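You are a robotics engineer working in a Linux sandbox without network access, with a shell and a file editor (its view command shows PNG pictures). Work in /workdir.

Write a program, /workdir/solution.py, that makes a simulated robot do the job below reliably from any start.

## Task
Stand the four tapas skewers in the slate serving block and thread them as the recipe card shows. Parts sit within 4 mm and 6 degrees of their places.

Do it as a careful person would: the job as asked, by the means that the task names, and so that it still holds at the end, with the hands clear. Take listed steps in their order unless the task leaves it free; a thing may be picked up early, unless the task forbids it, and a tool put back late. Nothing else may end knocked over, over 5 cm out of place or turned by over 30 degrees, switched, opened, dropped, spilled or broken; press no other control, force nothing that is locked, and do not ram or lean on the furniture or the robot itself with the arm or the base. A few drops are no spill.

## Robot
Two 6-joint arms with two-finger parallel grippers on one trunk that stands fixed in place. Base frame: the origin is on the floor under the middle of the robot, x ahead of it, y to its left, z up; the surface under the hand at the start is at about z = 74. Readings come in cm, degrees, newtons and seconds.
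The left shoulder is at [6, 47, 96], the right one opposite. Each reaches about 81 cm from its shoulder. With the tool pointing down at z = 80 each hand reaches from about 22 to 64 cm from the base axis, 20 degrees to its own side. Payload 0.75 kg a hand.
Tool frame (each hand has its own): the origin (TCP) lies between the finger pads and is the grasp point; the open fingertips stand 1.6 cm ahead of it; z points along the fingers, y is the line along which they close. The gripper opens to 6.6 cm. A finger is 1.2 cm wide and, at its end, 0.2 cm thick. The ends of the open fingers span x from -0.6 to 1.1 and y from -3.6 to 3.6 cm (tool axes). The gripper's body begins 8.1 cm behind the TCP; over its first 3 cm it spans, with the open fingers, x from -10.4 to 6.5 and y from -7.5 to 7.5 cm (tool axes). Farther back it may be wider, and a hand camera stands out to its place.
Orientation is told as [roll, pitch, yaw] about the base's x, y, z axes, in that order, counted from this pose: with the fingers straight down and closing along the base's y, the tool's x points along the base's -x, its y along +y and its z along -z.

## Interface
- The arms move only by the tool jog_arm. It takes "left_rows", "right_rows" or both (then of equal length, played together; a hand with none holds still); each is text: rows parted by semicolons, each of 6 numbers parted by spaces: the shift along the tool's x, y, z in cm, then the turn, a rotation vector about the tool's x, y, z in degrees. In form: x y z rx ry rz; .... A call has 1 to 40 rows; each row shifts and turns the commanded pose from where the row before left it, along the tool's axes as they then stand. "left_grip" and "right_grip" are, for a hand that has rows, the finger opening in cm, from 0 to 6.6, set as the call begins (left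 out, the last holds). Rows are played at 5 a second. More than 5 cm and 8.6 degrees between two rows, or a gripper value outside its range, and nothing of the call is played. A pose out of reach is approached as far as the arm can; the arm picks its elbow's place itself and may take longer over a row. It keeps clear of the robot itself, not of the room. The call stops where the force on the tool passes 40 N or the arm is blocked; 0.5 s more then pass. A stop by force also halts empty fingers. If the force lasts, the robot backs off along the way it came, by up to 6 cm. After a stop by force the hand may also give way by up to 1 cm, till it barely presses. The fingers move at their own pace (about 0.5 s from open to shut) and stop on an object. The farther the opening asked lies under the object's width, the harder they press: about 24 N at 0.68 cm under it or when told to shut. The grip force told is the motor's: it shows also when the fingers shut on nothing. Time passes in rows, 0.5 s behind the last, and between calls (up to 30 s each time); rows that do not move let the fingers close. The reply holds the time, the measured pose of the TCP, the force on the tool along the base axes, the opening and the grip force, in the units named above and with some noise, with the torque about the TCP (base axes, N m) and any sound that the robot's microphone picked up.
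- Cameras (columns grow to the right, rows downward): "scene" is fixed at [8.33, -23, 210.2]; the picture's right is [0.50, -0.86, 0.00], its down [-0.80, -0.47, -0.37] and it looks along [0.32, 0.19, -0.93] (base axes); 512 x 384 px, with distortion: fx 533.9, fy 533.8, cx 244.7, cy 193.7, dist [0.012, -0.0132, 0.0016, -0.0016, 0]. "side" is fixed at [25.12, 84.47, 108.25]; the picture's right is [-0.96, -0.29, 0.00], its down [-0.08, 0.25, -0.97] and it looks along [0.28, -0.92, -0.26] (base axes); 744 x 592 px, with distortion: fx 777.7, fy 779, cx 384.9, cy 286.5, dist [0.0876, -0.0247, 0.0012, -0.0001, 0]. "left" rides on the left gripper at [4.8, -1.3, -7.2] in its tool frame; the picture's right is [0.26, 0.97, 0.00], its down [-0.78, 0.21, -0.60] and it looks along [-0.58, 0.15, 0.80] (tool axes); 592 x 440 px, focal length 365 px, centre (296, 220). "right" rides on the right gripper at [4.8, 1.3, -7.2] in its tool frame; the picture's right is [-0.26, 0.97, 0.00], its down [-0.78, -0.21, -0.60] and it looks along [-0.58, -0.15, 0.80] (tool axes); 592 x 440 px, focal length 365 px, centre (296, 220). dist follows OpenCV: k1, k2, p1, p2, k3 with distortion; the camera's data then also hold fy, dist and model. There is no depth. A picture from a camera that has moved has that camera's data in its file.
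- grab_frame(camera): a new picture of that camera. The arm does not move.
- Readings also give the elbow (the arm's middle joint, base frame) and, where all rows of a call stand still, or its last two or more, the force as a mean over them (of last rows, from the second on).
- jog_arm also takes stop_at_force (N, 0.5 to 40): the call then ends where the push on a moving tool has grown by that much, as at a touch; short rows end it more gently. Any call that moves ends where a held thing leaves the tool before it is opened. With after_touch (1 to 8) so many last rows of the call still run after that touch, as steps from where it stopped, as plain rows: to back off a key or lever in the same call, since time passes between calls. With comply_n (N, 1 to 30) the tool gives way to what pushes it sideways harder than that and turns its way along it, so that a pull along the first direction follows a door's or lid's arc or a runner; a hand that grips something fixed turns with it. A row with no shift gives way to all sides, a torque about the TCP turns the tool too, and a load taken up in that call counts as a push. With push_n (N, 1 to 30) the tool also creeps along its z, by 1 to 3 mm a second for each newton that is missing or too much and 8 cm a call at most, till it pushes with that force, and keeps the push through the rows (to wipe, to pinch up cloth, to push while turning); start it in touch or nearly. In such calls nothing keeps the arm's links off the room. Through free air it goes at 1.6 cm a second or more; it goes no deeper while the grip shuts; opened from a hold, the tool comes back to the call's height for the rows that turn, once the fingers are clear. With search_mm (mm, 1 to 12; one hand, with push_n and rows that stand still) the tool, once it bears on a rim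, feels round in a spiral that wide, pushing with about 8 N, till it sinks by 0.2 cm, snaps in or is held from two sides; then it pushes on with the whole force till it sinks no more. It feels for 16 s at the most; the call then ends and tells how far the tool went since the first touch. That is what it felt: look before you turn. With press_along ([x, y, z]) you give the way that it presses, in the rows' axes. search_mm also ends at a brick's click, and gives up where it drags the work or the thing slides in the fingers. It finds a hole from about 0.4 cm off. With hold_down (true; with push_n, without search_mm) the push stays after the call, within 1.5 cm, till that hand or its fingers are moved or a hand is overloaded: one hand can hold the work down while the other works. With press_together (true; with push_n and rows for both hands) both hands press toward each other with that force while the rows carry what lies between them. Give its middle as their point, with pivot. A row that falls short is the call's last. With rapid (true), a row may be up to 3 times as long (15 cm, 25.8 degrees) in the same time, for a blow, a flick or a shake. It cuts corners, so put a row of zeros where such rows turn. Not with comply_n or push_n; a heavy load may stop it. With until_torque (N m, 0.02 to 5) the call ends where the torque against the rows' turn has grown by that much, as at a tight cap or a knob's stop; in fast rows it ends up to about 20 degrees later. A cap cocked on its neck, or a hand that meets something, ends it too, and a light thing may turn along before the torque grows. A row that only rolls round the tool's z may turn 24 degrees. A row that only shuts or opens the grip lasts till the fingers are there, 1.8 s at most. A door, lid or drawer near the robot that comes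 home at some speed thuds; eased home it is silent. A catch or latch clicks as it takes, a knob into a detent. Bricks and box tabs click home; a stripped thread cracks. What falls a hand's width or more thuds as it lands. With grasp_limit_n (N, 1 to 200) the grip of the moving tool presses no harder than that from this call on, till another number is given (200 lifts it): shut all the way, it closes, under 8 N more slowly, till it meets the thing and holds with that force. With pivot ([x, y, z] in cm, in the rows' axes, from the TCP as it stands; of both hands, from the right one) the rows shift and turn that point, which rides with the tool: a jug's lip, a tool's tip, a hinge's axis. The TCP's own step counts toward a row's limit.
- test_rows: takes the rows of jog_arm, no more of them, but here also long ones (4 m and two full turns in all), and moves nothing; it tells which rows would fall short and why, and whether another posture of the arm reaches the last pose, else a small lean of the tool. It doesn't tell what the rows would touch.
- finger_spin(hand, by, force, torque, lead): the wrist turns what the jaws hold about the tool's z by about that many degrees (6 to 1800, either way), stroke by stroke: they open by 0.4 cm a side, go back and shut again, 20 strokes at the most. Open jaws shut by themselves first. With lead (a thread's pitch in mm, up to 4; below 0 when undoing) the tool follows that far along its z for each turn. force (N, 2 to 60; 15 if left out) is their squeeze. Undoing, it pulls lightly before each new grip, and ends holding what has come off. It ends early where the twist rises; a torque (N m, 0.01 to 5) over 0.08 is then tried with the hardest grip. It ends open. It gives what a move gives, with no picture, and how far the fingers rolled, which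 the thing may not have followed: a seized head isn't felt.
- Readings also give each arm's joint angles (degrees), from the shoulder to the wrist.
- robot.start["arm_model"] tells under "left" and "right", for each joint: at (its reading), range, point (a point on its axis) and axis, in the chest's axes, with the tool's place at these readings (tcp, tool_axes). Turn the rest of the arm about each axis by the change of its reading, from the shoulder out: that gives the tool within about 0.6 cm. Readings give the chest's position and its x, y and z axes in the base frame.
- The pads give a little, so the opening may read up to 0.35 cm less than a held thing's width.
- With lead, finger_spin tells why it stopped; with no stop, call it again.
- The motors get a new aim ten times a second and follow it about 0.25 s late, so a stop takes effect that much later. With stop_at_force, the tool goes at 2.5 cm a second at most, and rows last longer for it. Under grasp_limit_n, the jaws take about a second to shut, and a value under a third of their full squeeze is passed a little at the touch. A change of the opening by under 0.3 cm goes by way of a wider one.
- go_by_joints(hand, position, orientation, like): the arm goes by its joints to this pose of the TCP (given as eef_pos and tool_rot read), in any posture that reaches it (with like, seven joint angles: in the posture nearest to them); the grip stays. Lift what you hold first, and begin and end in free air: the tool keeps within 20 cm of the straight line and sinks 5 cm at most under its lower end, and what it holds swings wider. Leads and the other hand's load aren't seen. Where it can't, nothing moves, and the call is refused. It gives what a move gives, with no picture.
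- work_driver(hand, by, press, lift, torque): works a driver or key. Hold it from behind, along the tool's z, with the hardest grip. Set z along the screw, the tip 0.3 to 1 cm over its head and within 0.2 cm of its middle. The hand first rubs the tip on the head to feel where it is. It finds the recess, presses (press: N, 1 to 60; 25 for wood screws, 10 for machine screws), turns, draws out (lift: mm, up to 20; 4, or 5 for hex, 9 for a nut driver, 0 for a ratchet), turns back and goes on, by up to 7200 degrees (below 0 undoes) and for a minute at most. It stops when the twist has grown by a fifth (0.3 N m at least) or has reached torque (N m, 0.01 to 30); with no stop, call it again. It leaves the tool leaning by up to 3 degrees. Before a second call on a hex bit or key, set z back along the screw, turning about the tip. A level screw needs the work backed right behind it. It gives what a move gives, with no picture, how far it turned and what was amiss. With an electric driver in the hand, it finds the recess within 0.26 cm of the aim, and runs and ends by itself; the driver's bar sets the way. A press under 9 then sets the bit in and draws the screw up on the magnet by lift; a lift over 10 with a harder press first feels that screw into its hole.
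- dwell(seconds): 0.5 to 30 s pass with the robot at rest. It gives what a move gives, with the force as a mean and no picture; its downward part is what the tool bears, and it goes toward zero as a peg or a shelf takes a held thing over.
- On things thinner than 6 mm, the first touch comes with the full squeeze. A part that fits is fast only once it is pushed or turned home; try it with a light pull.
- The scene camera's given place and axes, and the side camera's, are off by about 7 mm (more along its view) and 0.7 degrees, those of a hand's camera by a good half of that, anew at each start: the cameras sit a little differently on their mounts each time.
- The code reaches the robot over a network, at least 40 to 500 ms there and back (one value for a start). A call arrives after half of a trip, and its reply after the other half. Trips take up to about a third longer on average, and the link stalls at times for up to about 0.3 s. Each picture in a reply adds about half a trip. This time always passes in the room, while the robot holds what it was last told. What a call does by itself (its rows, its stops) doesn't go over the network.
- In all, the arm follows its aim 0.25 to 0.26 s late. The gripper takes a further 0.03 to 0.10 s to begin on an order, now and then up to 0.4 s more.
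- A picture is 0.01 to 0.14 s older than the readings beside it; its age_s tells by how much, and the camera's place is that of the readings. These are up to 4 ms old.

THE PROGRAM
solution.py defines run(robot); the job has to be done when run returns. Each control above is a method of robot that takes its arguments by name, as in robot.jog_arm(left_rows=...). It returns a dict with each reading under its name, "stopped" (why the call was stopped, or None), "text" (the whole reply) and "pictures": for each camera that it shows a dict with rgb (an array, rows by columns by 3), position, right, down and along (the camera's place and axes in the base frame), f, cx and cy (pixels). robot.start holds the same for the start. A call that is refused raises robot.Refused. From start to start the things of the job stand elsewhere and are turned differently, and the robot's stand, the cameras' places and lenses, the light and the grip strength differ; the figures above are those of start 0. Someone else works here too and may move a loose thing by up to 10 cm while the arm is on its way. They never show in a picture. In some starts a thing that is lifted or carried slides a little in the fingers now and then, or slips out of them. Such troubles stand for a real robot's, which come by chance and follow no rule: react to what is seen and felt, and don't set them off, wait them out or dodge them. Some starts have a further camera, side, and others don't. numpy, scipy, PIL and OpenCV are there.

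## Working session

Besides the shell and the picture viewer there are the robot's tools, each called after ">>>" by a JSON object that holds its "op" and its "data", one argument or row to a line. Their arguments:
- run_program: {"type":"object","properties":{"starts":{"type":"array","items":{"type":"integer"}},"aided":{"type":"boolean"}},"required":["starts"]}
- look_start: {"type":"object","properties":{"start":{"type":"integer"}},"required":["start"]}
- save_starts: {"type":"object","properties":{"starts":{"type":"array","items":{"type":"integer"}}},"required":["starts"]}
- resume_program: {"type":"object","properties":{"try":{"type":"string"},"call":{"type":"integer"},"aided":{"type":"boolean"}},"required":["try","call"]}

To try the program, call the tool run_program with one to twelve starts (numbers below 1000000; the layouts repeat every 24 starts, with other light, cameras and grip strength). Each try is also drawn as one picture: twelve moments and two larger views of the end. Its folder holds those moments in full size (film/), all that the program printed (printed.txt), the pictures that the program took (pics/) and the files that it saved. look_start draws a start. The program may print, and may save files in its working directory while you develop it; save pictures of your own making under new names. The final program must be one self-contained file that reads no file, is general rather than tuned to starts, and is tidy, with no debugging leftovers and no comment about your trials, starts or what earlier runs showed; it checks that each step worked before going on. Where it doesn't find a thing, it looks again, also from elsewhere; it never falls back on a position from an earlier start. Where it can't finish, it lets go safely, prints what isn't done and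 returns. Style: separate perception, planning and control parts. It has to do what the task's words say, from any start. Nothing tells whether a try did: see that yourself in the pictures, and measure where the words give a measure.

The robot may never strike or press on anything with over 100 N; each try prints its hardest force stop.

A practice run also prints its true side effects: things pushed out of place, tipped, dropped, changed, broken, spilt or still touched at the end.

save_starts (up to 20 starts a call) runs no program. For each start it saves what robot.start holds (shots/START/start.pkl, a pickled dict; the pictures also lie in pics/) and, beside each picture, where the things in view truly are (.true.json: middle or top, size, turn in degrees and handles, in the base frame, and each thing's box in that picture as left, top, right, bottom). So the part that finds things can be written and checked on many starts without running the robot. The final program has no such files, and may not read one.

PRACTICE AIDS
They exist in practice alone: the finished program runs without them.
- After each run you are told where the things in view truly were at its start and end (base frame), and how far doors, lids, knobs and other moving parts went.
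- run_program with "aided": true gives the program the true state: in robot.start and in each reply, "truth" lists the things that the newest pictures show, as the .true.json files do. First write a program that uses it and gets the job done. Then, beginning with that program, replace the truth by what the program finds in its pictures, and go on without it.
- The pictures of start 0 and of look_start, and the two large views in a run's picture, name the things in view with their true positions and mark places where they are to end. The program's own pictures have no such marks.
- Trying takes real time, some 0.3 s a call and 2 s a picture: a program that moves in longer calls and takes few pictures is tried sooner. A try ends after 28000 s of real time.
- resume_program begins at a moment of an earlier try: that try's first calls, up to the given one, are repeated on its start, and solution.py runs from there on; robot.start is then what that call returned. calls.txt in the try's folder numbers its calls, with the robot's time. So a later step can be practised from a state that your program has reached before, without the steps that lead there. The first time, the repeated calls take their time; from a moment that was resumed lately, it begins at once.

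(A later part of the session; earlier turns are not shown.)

```bash
cd /workdir && grep -E "===|!!!|update|enter|held|hole" runs/032_start72008/notes.txt | awk '$1<360' | cut -c1-200; grep -B6 -A6 '!!!' runs/032_start72009/notes.txt | cut -c1-200; grep -B3 -A1 'made out' runs/032_start72008/notes.txt
```

```text
76 update 33 views; missing {} stacks [0, 0, 0, 0] blk [ 35.72 -16.38  74.  ] []
76 === right skewer [ 46.92 -27.86  77.85] t0 h0 -> 0 cost 3.4 lean 20 drop 0.0 open 3.0
89  held 0.95 [0.31 0.   1.31] moved 0.04 0.2 axis [ 0.35  0.   -0.94] w 1.27
95  held 0.95 [ 0.3  -0.    1.31] moved 0.01 0.2 axis [ 0.35  0.   -0.94] w 1.27
95  hole [0.04 0.01 0.04] 3
102  enter True 41,11/0.61 -15,-8/0.48 7,-12/0.85 -57,-5/0.99 -7,3/0.86 15,-1/-0.97 [-3.0, -3.8, 2.3] p94 r-6
103  held 0.80 [ 0.37 -0.03  1.3 ] moved 0.07 2.1 axis [ 0.38  0.01 -0.92] w 1.27
108 === right skewer [ 55.3  -27.25  77.87] t0 h0 -> 1 cost 4.4 lean 30 drop 0.0 open 3.0
120  held 0.84 [0.45 0.01 1.06] moved 0.21 1.7 axis [ 0.51 -0.02 -0.86] w 1.25
126  held 0.92 [ 0.45 -0.    1.06] moved 0.02 1.4 axis [ 0.51  0.   -0.86] w 1.25
126  hole [0.03 0.01 0.02] 3
133  enter True 2,-8/0.71 -2,-6/0.68 -3,-5/0.69 -4,-2/0.70 -11,1/0.71 6,-5/-0.52 [3.6, 3.3, 4.5] p69 r32
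134  held 0.96 [ 0.44 -0.    1.06] moved 0.01 1.1 axis [ 0.51 -0.01 -0.86] w 1.25
139 === right skewer [ 59.48 -26.96  77.84] t0 h0 -> 2 cost 3.7 lean 25 drop 0.0 open 3.0
151  held 0.94 [ 0.38 -0.03  1.28] moved 0.05 0.4 axis [ 0.42  0.   -0.91] w 1.29
157  held 0.95 [ 0.37 -0.02  1.28] moved 0.01 0.2 axis [ 0.42 -0.   -0.91] w 1.29
157  hole [ 0.04 -0.    0.02] 3
164  enter True 14,-9/0.77 -16,6/0.84 -16,7/0.84 -15,7/0.85 -13,5/0.86 22,-11/-0.79 [0.5, 0.2, 4.0] p59 r30
165  held 0.93 [ 0.38 -0.01  1.28] moved 0.01 0.1 axis [ 0.42 -0.   -0.91] w 1.29
170 === right skewer [ 51.12 -27.58  77.83] t0 h0 -> 3 cost 3.2 lean 20 drop 0.0 open 3.0
182  held 0.96 [0.28 0.   1.2 ] moved 0.11 0.3 axis [ 0.35  0.   -0.93] w 1.29
188  held 0.93 [0.27 0.   1.22] moved 0.02 0.1 axis [ 0.35  0.   -0.94] w 1.29
188  hole [0.03 0.01 0.07] 3
195  enter True 14,18/0.77 4,-6/0.79 -17,-3/0.86 -24,-1/0.89 -14,-1/0.96 -8,19/-0.68 [0.3, 0.7, 3.3] p69 r14
196  held 0.93 [ 0.23 -0.01  1.21] moved 0.04 8.4 axis [ 0.49 -0.01 -0.87] w 1.28
203  held 0.94 [ 0.24 -0.01  1.23] moved 0.02 0.3 axis [ 0.49 -0.01 -0.87] w 1.30
203  hole [0.04 0.04 0.03] 3
210  enter True -8,16/0.83 -20,1/0.87 -3,-3/0.81 -3,-4/0.81 -14,4/0.85 12,-5/-0.67 [1.3, 1.1, 3.6] p71 r24
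211  held 0.76 [0.21 0.03 1.28] moved 0.07 6.2 axis [ 0.53 -0.1  -0.84] w 1.30
218  held 0.87 [0.16 0.04 1.32] moved 0.07 3.7 axis [ 0.55 -0.16 -0.82] w 1.30
218  hole [-0.01 -0.02  0.02] 3
222  enter False 2,7/0.78 -8,4/0.83 -9,7/-0.20 [-0.4, -0.5, 11.2] p92 r4
229  held 0.64 [ 0.28 -0.03  1.4 ] moved 0.16 3.2 axis [ 0.58 -0.19 -0.79] w 1.30
229  hole [0.   0.   0.02] 3
236  enter False -3,-2/0.63 -18,-0/0.71 -4,-1/0.67 -5,-1/0.68 -11,-0/0.65 -20,0/-0.12 [-0.5, -0.5, 11.0] p95 r3
243  held 0.86 [0.1  0.05 1.32] moved 0.20 2.8 axis [ 0.61 -0.15 -0.78] w 1.30
243  hole [-0.   -0.03  0.04] 3
249  enter False 7,-1/0.95 -16,2/1.05 -16,2/1.06 -14,1/1.06 -19,5/-0.25 [-0.4, 0.8, 13.6] p96 r5
256  held 0.92 [ 0.16 -0.02  1.29] moved 0.10 8.2 axis [ 0.6  -0.01 -0.8 ] w 1.30
262  held 0.91 [ 0.18 -0.02  1.26] moved 0.04 0.2 axis [ 0.6  -0.01 -0.8 ] w 1.30
262  hole [-0.   -0.02  0.01] 3
270  enter False 8,5/0.71 -17,6/0.85 -15,-9/0.84 -14,-8/0.84 -13,6/0.84 -11,3/0.85 -2,-13/-0.29 [-0.2, 0.1, 3.8] p92 r10
271 !!! Setback the skewer does not go into its place
281 update 3 views; missing {} stacks [1, 1, 1, 0] blk [ 35.68 -16.37  74.  ] []
281 === right skewer [ 51.1  -27.58  77.96] t0 h0 -> 3 cost 2.3 lean 32 drop 0.0 open 1.2
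288  held 0.92 [ 0.18 -0.01  1.22] moved 0.04 3.3 axis [ 0.64 -0.02 -0.77] w 1.24
288  hole [ 0.05 -0.02  0.01] 3
292  enter False -11,6/0.83 -11,2/0.83 -15,1/-0.20 [-0.1, 1.0, 11.7] p96 r10
299  held 0.95 [ 0.21 -0.02  1.19] moved 0.04 2.0 axis [ 0.67 -0.01 -0.74] w 1.29
299  hole [0.06 0.02 0.05] 3
304  enter False 16,-11/0.79 0,1/0.89 -10,4/0.85 -12,5/-0.23 [0.8, -0.3, 9.1] p92 r20
311  held 0.94 [ 0.21 -0.02  1.16] moved 0.03 4.4 axis [ 0.72 -0.01 -0.69] w 1.29
311  hole [0.06 0.01 0.06] 3
315  enter True -14,5/0.81 -9,2/0.78 5,-5/-0.71 [2.0, 1.0, 4.1] p96 r21
316  held 0.96 [ 0.21 -0.02  1.15] moved 0.02 1.8 axis [ 0.74 -0.02 -0.67] w 1.29
321 === left chorizo [31.37 21.46 74.71] t2 h0 -> 0 cost 2.3 lean 15 drop 0.0 open 4.6
334  held 0.89 [0.31 0.01 1.35] moved 0.07 2.1 axis [ 0.22 -0.   -0.97] w 2.84
340  held 0.92 [0.35 0.   1.33] moved 0.05 1.4 axis [ 0.24  0.01 -0.97] w 2.84
351  enter True 9,-19/1.13 -13,8/0.90 1,12/0.96 2,-6/0.83 -10,-6/0.69 14,-2/1.07 6,-8/1.08 -4,14/1.09 -2,7/1.30 -1,7/-1.01 [0.8, -1.0, 0.9] p68 r0
352  held 0.86 [0.32 0.   1.34] moved 0.04 1.2 axis [ 0.26  0.   -0.97] w 2.84
112  seated 0.92 skewer [ 0.38 -0.12  0.01] t0.1  2 
112  seated 0.93 skewer [ 0.    0.   -0.01] t0.2  2 
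112  follow 0.93 skewer [ 65.63 -23.47  77.84] t0 h0 d [ 0.4  -0.12 -0.  ] 2
114  track skewer [ 65.62 -23.47  77.85] t0 h0
116  track skewer [ 65.62 -23.46  77.84] t0 h0
120  held 0.94 [ 0.87 -0.    1.09] moved 0.50 1.5 axis [ 0.65 -0.   -0.76] w 1.25
120 !!! Rethink
120 === right skewer [ 65.62 -23.46  77.84] t0 h0 -> [ 26.   -14.    74.69] cost 14.3 lean 39 drop 0.0 open 1.2
120 !!! Setback the right arm found no free way
131  follow 1.02 manchego [45.26 -4.17 75.01] t0 h48 d [ 0.05 -0.02 -0.  ] 2
131  follow 0.96 gherkin [ 39.61 -20.83  74.92] t1 h0 d [-0.03  0.01  0.01] 3
131  follow 0.93 gherkin [ 42.11 -13.    74.91] t0 h0 d [-0.07  0.02 -0.  ] 2
131  follow 0.91 onion [ 36.09 -32.32  74.95] t0 h0 d [-0.    0.27 -0.  ] 2
131  follow 0.69 onion [ 51.66 -15.05  74.97] t2 h0 d [-0.03  0.02  0.  ] 2
131 update 3 views; missing {} stacks [0, 0, 0, 1] blk [46.29  4.69 74.  ] []
782  righted False
782 === right skewer [ 35.74 -13.31  78.47] t1 h0
788  seated 0.34 skewer [-0.07  0.03 -0.09] t0.7  3 
788 !!! Setback a skewer in the block cannot be made out
800  seated 0.86 olive [0.03 0.05 0.05] t1.6  3 
--
825  righted False
825 === right skewer [ 35.74 -25.34  78.36] t4 h0
831  seated 0.49 skewer [-0.04  0.06  0.09] t0.9  3 
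831 !!! Setback a skewer in the block cannot be made out
842  seated 0.77 tomato [-0.02  0.    0.1 ] t0.6  2 
```

```bash
cd /workdir; ls; wc -l src/*; cat src/60_job.py
```

```text
__pycache__
dev
keep
pics
py
runs
shots
solution.py
src
start0
tools
view
   219 src/10_geometry.py
   163 src/20_models.py
   201 src/30_views.py
    95 src/32_fitting.py
   142 src/35_calibration.py
    81 src/36_close.py
   341 src/38_finding.py
   139 src/39_table.py
   139 src/40_room.py
    94 src/42_looks.py
   146 src/45_grasps.py
   216 src/47_plan.py
   167 src/50_arm.py
   541 src/60_job.py
  2684 total


# =============================================================================
# Control: moving about and looking
# =============================================================================

PARKED = {"left": frame((25.0, 42.0, 104.0), TOOL_DOWN), "right": frame((25.0, -42.0, 104.0), TOOL_DOWN)}
OVER_ALL, ABOVE_SKEWERS = 95.0, 87.5


class Workplace:
    """The two arms and the table, with the means to get about and to keep the table's state known."""

    def __init__(self, robot):
        self.robot, self.table = robot, None
        self.arms = {hand: Arm(robot, hand) for hand in HANDS}
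        self.calibrations = {hand: arm.calibration for hand, arm in self.arms.items()}
        self.random = np.random.default_rng(0)

    def other(self, arm):
        return next(other for other in self.arms.values() if other is not arm)

    def travel(self, arm, tool, room, opening=None):
        options = {} if opening is None else arm.fingers_at(opening)
        path = route(arm.calibration, room, arm.tool, tool, opening or arm.opening, arm.load)
        if path is None:
            raise Setback(f"the {arm.hand} arm found no free way")
        arm.way_out = None
        arm.travel(path, **options)
        if arm.load and not arm.holds_load():
            raise Setback(f"the {arm.load.name} slipped out")

    def park(self, arm):
        if not arm.parked:
            self.travel(arm, PARKED[arm.hand], Room(self.table.things()))
            arm.parked = True

    def go(self, arm, tool, room, opening=None):
        self.park(self.other(arm))
        self.travel(arm, tool, room, opening)

    def look(self, arm):
        view, other = arm.look(), self.other(arm)
        view.screens += arm_bodies(other.hand, other.joints, other.opening)
        return view

    def look_past_load(self, arm):
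        view = self.look(arm)
        if arm.load:
            view.screens += Thing(arm.load.name, view.tool @ arm.load.pose).bodies()
        return view

    def look_from_near(self, arm, tool, points, room, apart_from=(), opening=None):
        """A view of some points from a vantage near a tool pose, as a list that is empty if there is none."""
        there = vantage(arm.calibration, room, tool, points, opening or arm.opening, arm.load, apart_from, self.random)
        if there is None:
            return []
        self.go(arm, there, room, opening)
        return [self.look_past_load(arm)]

    def come_looking(self, arm, tool, points, room, count, opening=None):
        """Goes to a tool pose by way of some vantages. Returns their views of some points."""
        views = []
        for _ in range(count):
            eyes = [place(view.pose) for view in views] + [place(tool @ arm.calibration.mount())]
            views += self.look_from_near(arm, tool, points, room, eyes, opening)
        self.go(arm, tool, room, opening)
        return views

    def tour(self, tools):
        """Views from tool poses high over the table, given by hand."""
        room, views = Room(self.table.things(), ABOVE_SKEWERS), {hand: [] for hand in HANDS}
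        for arm in sorted(self.arms.values(), key=lambda arm: arm.parked):
            for tool in in_order(arm.calibration, tools[arm.hand], arm.joints):
                if place(arm.tool)[2] < OVER_ALL - 3.0:
                    self.go(arm, raised(arm.hand, arm.tool, OVER_ALL), Room(self.table.things()))
                if route(arm.calibration, room, arm.tool, tool, WIDEST, arm.load) is not None:
                    self.go(arm, tool, room, None if arm.load else WIDEST)
                    views[arm.hand].append(self.look_past_load(arm))
        return views

    def survey(self, points, views=()):
        """Looks at some points from several sides, beyond what some views show, and updates the table."""
        points = points[~covered(points, self.table.slabs, ("card",), 0.0)]
        wanted = np.full(len(points), 2.5)
        for hand, view in views:
            wanted = np.maximum(wanted - worth(self.calibrations[hand], view.tool[None], points)[0], 0.0)
        room = Room(self.table.things(), ABOVE_SKEWERS)
        more = self.tour(covering_poses(self.calibrations, room, points, wanted, self.random))
        views = [view for _, view in views] + more["left"] + more["right"]
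        if views:
            self.table.update(views)

    def survey_all(self, views=()):
        self.survey(spots_around(np.array([45.0, -5.0, TABLE]), 62.0), views)

    def overview(self):
        """The fixed camera's view, with the arms out of the way."""
        for arm in self.arms.values():
            if not arm.parked:
                arm.jump(raised(arm.hand, arm.tool, 104.0))
                arm.jump(PARKED[arm.hand])
                arm.parked = True
        view = View(self.robot.grab_frame(camera="scene")["pictures"]["scene"])
        view.screens = [body for arm in self.arms.values() for body in arm_bodies(arm.hand, arm.joints, WIDEST)]
        view.wood = table_tone([view])
        return view

    def set_up(self):
        """Finds the block, calibrates both arms on it and finds everything else."""
        for attempt in range(6):
            if attempt % 2 == 0:
                self.table = first_impression([self.overview()], attempt // 2)
            block, room = self.table.block, Room(self.table.things(), ABOVE_SKEWERS)
            views = self.tour({hand: calibration_poses(self.calibrations[hand], room, block, self.random) for hand in HANDS})
            if calibrate(self.calibrations, block, views):
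                break
        else:
            raise Setback("the serving block was not found")
        if block.pose[1, 0] > 0.0:
            block.pose = block.pose @ frame(rotation=about(2, np.pi))
        self.survey_all([(hand, view) for hand in HANDS for view in views[hand]])

    def withdraw(self, arm):
        """Takes a hand out of whatever it was doing, and notes if it has lost its load."""
        if arm.parked and not arm.load:
            return
        arm.wait(3)
        if not arm.holds_load():
            width = pressed_width(arm.load) if arm.load else arm.opening
            self.table.held = None if arm.load else self.table.held
            arm.release(max(width, arm.opening))
        if arm.way_out is not None:
            way_out, arm.way_out = arm.way_out, None
            arm.glide(way_out, 0.7, free=False)
        arm.glide(raised(arm.hand, arm.tool, OVER_ALL), 2.0, free=False)
        arm.jump(arm.tool)

    def take_stock(self, spots):
        """Looks round some spots, and all over the table if something is missing then."""
        for arm in self.arms.values():
            self.withdraw(arm)
        self.survey(np.concatenate([spots_around(spot, 10.0) for spot in spots]))
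        for _ in range(2):
            if self.table.missing():
                self.survey_all()


# =============================================================================
# Control: picking things up and putting them in place
# =============================================================================

# Where to aim, try after try, along and across the camera's line of sight, in steps that suit a peg or a bore.
AIMS = np.array([(0.0, 0.0), (0.0, 0.0), (-1.0, 0.0), (1.0, 0.0), (0.0, 1.0), (0.0, -1.0)])
PEG_AIM, BORE_AIM = 0.13, 0.28
CROSSING = 0.85


def skin_points(thing):
    return carry(thing.pose, thing.shape.parts[0].corners[::5])


def shaft_points(skewer):
    return carry(skewer.pose, np.outer([4.0, 6.0, 8.0, SKEWER_TIP], UP))


class Handling:
    """One move of one thing by one arm."""

    def __init__(self, workplace, move):
        self.workplace, self.table, self.arm = workplace, workplace.table, workplace.arms[move.hand]
        self.thing, self.pick, self.berth, self.way = move.thing, move.pick, move.berth, move.way

    def fetch(self):
        """Goes to the thing, closes in on it by sight, grips it and lifts it."""
        workplace, arm, thing, pick = self.workplace, self.arm, self.thing, self.pick
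        hover, planned = backed(pick.tool, BACK_OFF), copy.copy(thing)
        views = workplace.come_looking(arm, hover, skin_points(thing), Room(self.table.things()), 1, pick.opening)
        views.append(workplace.look(arm))
        self.recognise(views, planned)
        arm.way_out = hover
        for distance in (3.0, 0.3):
            arm.glide(backed(following(pick.tool, planned, thing), distance), 0.8, free=distance > 1.0)
            views.append(workplace.look(arm))
            self.track(views)
        arm.glide(following(pick.tool, planned, thing), 0.3, free=False)
        arm.grip()
        arm.load = Thing(thing.name, inverse(arm.tool) @ thing.pose)
        self.table.take(thing)
        if not arm.holds_load():
            raise Setback(f"the fingers did not get hold of the {thing.name}")
        arm.way_out = shifted(arm.tool, 3.5 * UP)
        arm.glide(arm.way_out, 0.7)
        self.check_grip()

    def recognise(self, views, planned):
        """Makes sure that the thing is there, and lies as the pick was planned for."""
        thing = self.thing
        found = self.table.follow(thing, views, self.table.around(thing))
        if found.merit < LIKELY:
            raise Setback(f"the {thing.name} is not where it was")
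        thing.pose = found.thing.pose
        if (gap(thing.pose, planned.pose)[0] > 1.0 or abs(tilt_of(thing.pose) - tilt_of(planned.pose)) > np.radians(14)
                or is_lying(thing) != is_lying(planned)
                or is_lying(thing) and abs(thing.pose[:3, 2] @ planned.pose[:3, 2]) < np.cos(np.radians(20))):
            raise Rethink

    def track(self, views):
        """Refines the thing's pose, having made sure that the newest view still shows it there."""
        thing, bodies = self.thing, self.table.around(self.thing)
        turns = (3.0, 3.0) if is_lying(thing) else (1.0, 3.0 * (thing.name == "manchego"))
        if fit(thing, views[-1:], leeway(*turns, 0.2, 0.1), 0.3, bodies).edges < LIKELY:
            raise Setback(f"the {thing.name} has moved")
        thing.pose = fit(thing, views, leeway(*turns, 0.3, 0.2), 0.3, bodies).pose

    def check_grip(self):
        """Looks how the load sits in the fingers. Returns the view, and whether the load has slid."""
        arm = self.arm
        if not arm.holds_load():
            raise Setback(f"the {self.thing.name} slipped out")
        view = self.workplace.look(arm)
        found = fit_held(arm.load, view)
        if found.merit < LIKELY:
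            raise Setback(f"the {self.thing.name} cannot be made out between the fingers")
        distance, angle = gap(arm.load.pose, found.thing.pose)
        arm.load = found.thing
        view.screens += Thing(arm.load.name, view.tool @ arm.load.pose).bodies()
        return view, distance > 0.35 or angle > np.radians(6.0)

    def deliver(self):
        """Takes the load into its berth, lets go and checks that it sits there."""
        arm = self.arm
        if self.berth.hole is None:
            self.set_down()
        else:
            self.mate()
        self.table.put(self.way.pose, self.berth.hole)
        arm.release(arm.opening)
        arm.glide(arm.way_out, 0.8)
        self.check_seated()

    def bring_over(self, points, count):
        """Carries the load to where its way into the berth begins. Returns views of some points there."""
        arm, berth = self.arm, self.berth
        for _ in range(3):
            self.way = placings(arm.calibration, self.thing.name, [arm.load.pose], berth)[0]
            if self.way is None:
                raise Rethink
            views = self.workplace.come_looking(arm, arm.carrying(self.way.pose, berth.entry), points, berth.room, count)
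            view, slid = self.check_grip()
            if not slid:
                return views + [view]
        raise Setback(f"the {self.thing.name} keeps sliding in the fingers")

    def set_down(self):
        arm = self.arm
        self.bring_over(None, 0)
        arm.way_out = arm.tool
        arm.glide(arm.carrying(self.way.pose, 1.0), 0.6)
        arm.glide(arm.carrying(self.way.pose, 0.1 + self.way.drop), 0.3, free=False)

    def mate(self):
        """Sets a skewer's peg into its hole, or threads a piece on its skewer; after a miss it aims anew."""
        arm, stack = self.arm, self.table.stacks[self.berth.hole]
        for aim in AIMS:
            if stack:
                views = self.bring_over(shaft_points(stack[0]), 2)
                if len(stack) > 1 and self.table.confirm(stack[-1], views, fit_seated) is False:
                    raise Setback(f"the {stack[-1].name} that has to go first is not on the skewer")
                mouth, middle = self.find_tip(stack[0], views)
            else:
                rim = ring(0.8, -COLLAR_TOP, 6) + place(self.berth.pose)
                mouth = middle = self.find_hole(self.bring_over(rim, 2))
            sight = heading_of(mouth - place(arm.tool @ arm.calibration.mount()))
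            offset = about(2, sight)[:, :2] @ aim * (BORE_AIM if stack else PEG_AIM)
            if self.enter(mouth + offset) and self.still_straight():
                return self.slide_home(mouth + offset, middle + offset)
            print(f"The {self.thing.name} did not go straight into place; trying again.")
            arm.glide(arm.way_out, 0.6, free=False)
        raise Setback(f"the {self.thing.name} does not go into its place")

    def find_hole(self, views):
        """The middle of the hole's mouth, as the newest views show it."""
        block = self.table.block
        found = fit(block, views, leeway(0.3, 0.5, 0.3, 0.2), 0.5, self.table.around(block), trusting_last(views))
        hole = np.array([[BLOCK_HOLES[self.berth.hole], 0.0, block.shape.half[2]]])
        if found.edges < SLAB_EDGES or np.linalg.norm(carry(found.pose, hole) - carry(block.pose, hole)) > 0.9:
            raise Setback("the block is not where it was")
        return carry(found.pose, hole)[0]

    def find_tip(self, skewer, views):
        """Where a skewer's tip is, as the newest views show it, and where it would be with the skewer upright."""
        found = fit_standing(skewer, views, self.table.around(skewer), trusting_last(views))
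        if found.edges < LIKELY:
            raise Setback("a skewer is not where it was")
        skewer.pose = found.pose
        tip = along_axis(skewer, SKEWER_TIP)
        leans = is_crooked(skewer, self.table.block)
        return tip, carry(righting(skewer, self.table.block), tip[None])[0] if leans else tip

    def pointing(self, spot):
        """The tool pose that has the load turned as in its berth, with its lower end at a spot."""
        return self.arm.carrying(frame(spot - self.thing.shape.corners[:, 2].min() * UP, axes(self.way.pose)))

    def enter(self, mouth):
        """Takes the load's lower end a little way past a mouth or a tip. Returns whether nothing held it up."""
        arm, level = self.arm, self.pointing(mouth)
        end, arm.way_out = carry(inverse(level), mouth[None])[0], shifted(level, ENTRY * UP)
        start = sinking(arm.calibration, arm.calibration.joints_for(level), end, mouth[2] + ENTRY)
        arm.glide(arm.calibration.tool(start), 0.5)
        arm.sink(end, mouth[2] + 0.8)
        arm.aim(end, mouth + 0.15 * UP)
        arm.sink(end, mouth[2] - CROSSING, free=False)
        return arm.locate(end)[2] < mouth[2] - 0.3

    def still_straight(self):
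        """Whether the load has kept its seat in the fingers. A slight turn is made up for if the arm's reach allows."""
        arm, before = self.arm, self.arm.load
        if self.check_grip()[1]:
            return False
        if np.isinf(strain(arm.calibration, arm.carrying(self.way.pose, self.way.drop))):
            arm.load = before
        return True

    def slide_home(self, mouth, middle):
        """Takes the load down as far as the hand can follow it, drawing a leaning skewer upright on the way."""
        arm, depth = self.arm, self.berth.entry - ENTRY - self.way.drop - 0.25
        depths = np.linspace(CROSSING, depth, int((depth - CROSSING) / 2.0) + 2)[1:]
        beyond = 0.25 * unit((middle - mouth) * [1.0, 1.0, 0.0])
        arm.way_out = self.pointing(middle + ENTRY * UP)
        for number, down in enumerate(depths):
            tool = self.pointing(middle + beyond * (number == 0) - down * UP)
            arm.glide(tool, 0.4, free=down < depths[-1])
            if place(arm.tool)[2] - place(tool)[2] > 0.5:
                arm.glide(tool, 0.4, free=False)
            if place(arm.tool)[2] - place(tool)[2] > 0.8:
                raise Setback(f"the {self.thing.name} stuck on its way down")

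    def check_seated(self):
        """Makes sure, from a second side if need be, that the thing is where it was put."""
        thing, views = self.thing, []
        check = self.table.follow if self.berth.hole is None else fit_seated
        for least in (SURE, LIKELY):
            views += self.workplace.look_from_near(self.arm, self.arm.tool, skin_points(thing), Room(self.table.things()),
                                                   [place(view.pose) for view in views])
            found = check(thing, views, self.table.around(thing)) if views else Find(0.0, thing)
            if found.merit > least:
                thing.pose = found.thing.pose
                return
        raise Setback(f"the {thing.name} is not seen in its place")


def trusting_last(views):
    """Slack for the cameras of some views, where it is the last one that the hand will move on from."""
    return np.append(np.full(len(views) - 1, 0.05), 0.0)


def set_right(workplace, part):
    """Looks closely at a skewer or a cube in the block and sets it right if it is crooked. Returns whether it was."""
    table, planned = workplace.table, handle_of(part)
    options = pick_options(workplace.calibrations, table.things(), planned)
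    hand, pick = min(((hand, pick) for hand in options for pick in options[hand]), key=lambda option: option[1].cost,
                     default=(None, None))
    if pick is None:
        return False
    arm, hover = workplace.arms[hand], backed(pick.tool, BACK_OFF)
    points = shaft_points(part) if part.name == "skewer" else skin_points(part)
    views = workplace.come_looking(arm, hover, points, Room(table.things()), 2, pick.opening) + [workplace.look(arm)]
    found = fit_seated(part, views, table.around(part))
    if found.merit < LIKELY:
        raise Setback(f"a {part.name} in the block cannot be made out")
    part.pose = found.thing.pose
    if not is_crooked(part, table.block):
        return False
    handle, motion = handle_of(part), righting(part, table.block)
    tool, arm.way_out = following(pick.tool, planned, handle), hover
    for distance, step in ((2.5, 0.8), (1.0, 0.5), (0.0, 0.3)):
        arm.glide(backed(tool, distance), step, free=distance > 0.0)
    held = place(inverse(arm.tool) @ handle.pose) * [1.0, 0.0, 1.0]
    arm.grip(0.1)
    if part.name == "skewer":
        for _ in range(2):
            arm.creep(creeping(arm.calibration, arm.joints, held, place(motion @ handle.pose)))
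    else:
        arm.glide(motion @ arm.tool, 0.5, free=False)
    part.pose = motion @ part.pose
    arm.release(arm.opening + 0.6)
    arm.glide(backed(arm.tool, BACK_OFF), 0.7)
    return True


def lay_down(workplace, arm):
    """Lets go of a load just above a free spot, however it sits in the hand. Returns that spot."""
    table = workplace.table
    tool = laying_down(arm.calibration, table, arm.load, arm.tool)
    if tool is None:
        raise Setback(f"there is no place to put the {arm.load.name} down")
    workplace.go(arm, shifted(tool, 3.0 * UP), Room(table.things()))
    arm.way_out = arm.tool
    arm.glide(tool, 0.5, free=False)
    table.held = None
    arm.release(arm.opening)
    arm.glide(arm.way_out, 0.8)
    return place(tool)


# =============================================================================
# The job
# =============================================================================

# Pictures that leave nothing to reckon with are a setback like any other.
TROUBLES = (Setback, ValueError, IndexError)


class Job:
    """Makes move after move, and looks at things again after each setback, until the block is seen complete."""

    def __init__(self, workplace):
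        self.workplace, self.table = workplace, workplace.table
        self.doubts, self.upright = [], []
        self.idle_rounds = self.troubles_in_hand = 0
        self.rightings = Counter()

    def work(self):
        setbacks = 0
        for _ in range(120):
            try:
                if self.doubts:
                    self.workplace.take_stock(self.doubts)
                self.doubts = []
                if not self.step():
                    return
                self.doubts = []
            except Rethink:
                self.doubts = []
            except TROUBLES as setback:
                print(f"Setback: {setback}.")
                self.doubts = self.doubts or [place(self.table.block.pose)]
                self.troubles_in_hand += self.table.held is not None
                setbacks += 1
                if setbacks > 20:
                    return

    def step(self):
        """Does what needs doing next. Returns whether there may be more to do."""
        table = self.table
        if not table.held:
            self.troubles_in_hand = 0
            for stack in table.stacks:
                if len(stack) > 1 and is_crooked(stack[-1], table.block) and self.set_right(stack[-1]):
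                    self.workplace.take_stock(self.doubts)
                    return True
        return self.advance() if table.open_holes() else not self.finish()

    def set_right(self, part):
        """Has a part set right unless that was tried often enough. Returns whether the part was moved."""
        self.rightings[part] += 1
        self.doubts = [place(part.pose)]
        return self.rightings[part] <= 4 and set_right(self.workplace, part)

    def advance(self):
        """Makes the next move, or looks all over the table if there is none. Returns whether to go on."""
        workplace, table = self.workplace, self.table
        holder = next((arm for arm in workplace.arms.values() if arm.load), None)
        holding = holder and {holder.hand: [Pick(0.0, holder.tool, holder.load.pose, holder.opening)]}
        move = next_move(workplace.calibrations, table, holding) if self.troubles_in_hand < 2 else None
        if move is None and holder:
            workplace.take_stock([lay_down(workplace, holder)])
        elif move is None:
            self.idle_rounds += 1
            if self.idle_rounds > 3:
                return False
            workplace.survey_all()
        else:
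            self.make(move)
        return True

    def make(self, move):
        handling = Handling(self.workplace, move)
        try:
            if not self.table.held:
                self.doubts = [place(move.thing.pose)]
                handling.fetch()
            self.doubts = [place(move.berth.pose)]
            self.upright = []
            handling.deliver()
        except Setback:
            move.thing.failed_picks.append(move.pick.tool)
            raise

    def finish(self):
        """Looks the block over and straightens what is crooked. Returns whether all was in order."""
        table = self.table
        self.workplace.take_stock([along_axis(stack[0], 4.0) for stack in table.stacks])
        if table.open_holes():
            return False
        moved = False
        for stack in table.stacks:
            if stack[0] not in self.upright:
                if self.set_right(stack[0]):
                    moved = True
                else:
                    self.upright.append(stack[0])
        return not moved and not any(self.set_right(part) for stack in table.stacks for part in stack[1:]
                                     if is_crooked(part, table.block))


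def clear_away(workplace):
    """Puts down what a hand still holds and takes both hands out of the way."""
    for _ in range(3):
        try:
            for arm in workplace.arms.values():
                workplace.withdraw(arm)
                if arm.load:
                    lay_down(workplace, arm)
            for arm in workplace.arms.values():
                workplace.park(arm)
            return
        except TROUBLES as setback:
            print(f"Setback while clearing away: {setback}.")
    print("NOT DONE: the hands are not clear.")


def report(table):
    for hole in range(len(BLOCK_HOLES)):
        stack = table.stacks[hole] if table else []
        faults = ([f"it lacks the {layer[hole]}" for layer in RECIPE[len(stack):]]
                  + [f"the {part.name} is crooked" for part in stack if is_crooked(part, table.block)])
        print(f"Hole {hole + 1}: " + (f"NOT DONE, {', '.join(faults)}." if faults else "done."))


def run(robot):
    workplace = Workplace(robot)
    try:
        workplace.set_up()
        Job(workplace).work()
    except TROUBLES as setback:
        print(f"Giving up: {setback}.")
    if workplace.table:
        clear_away(workplace)
    report(workplace.table)
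```

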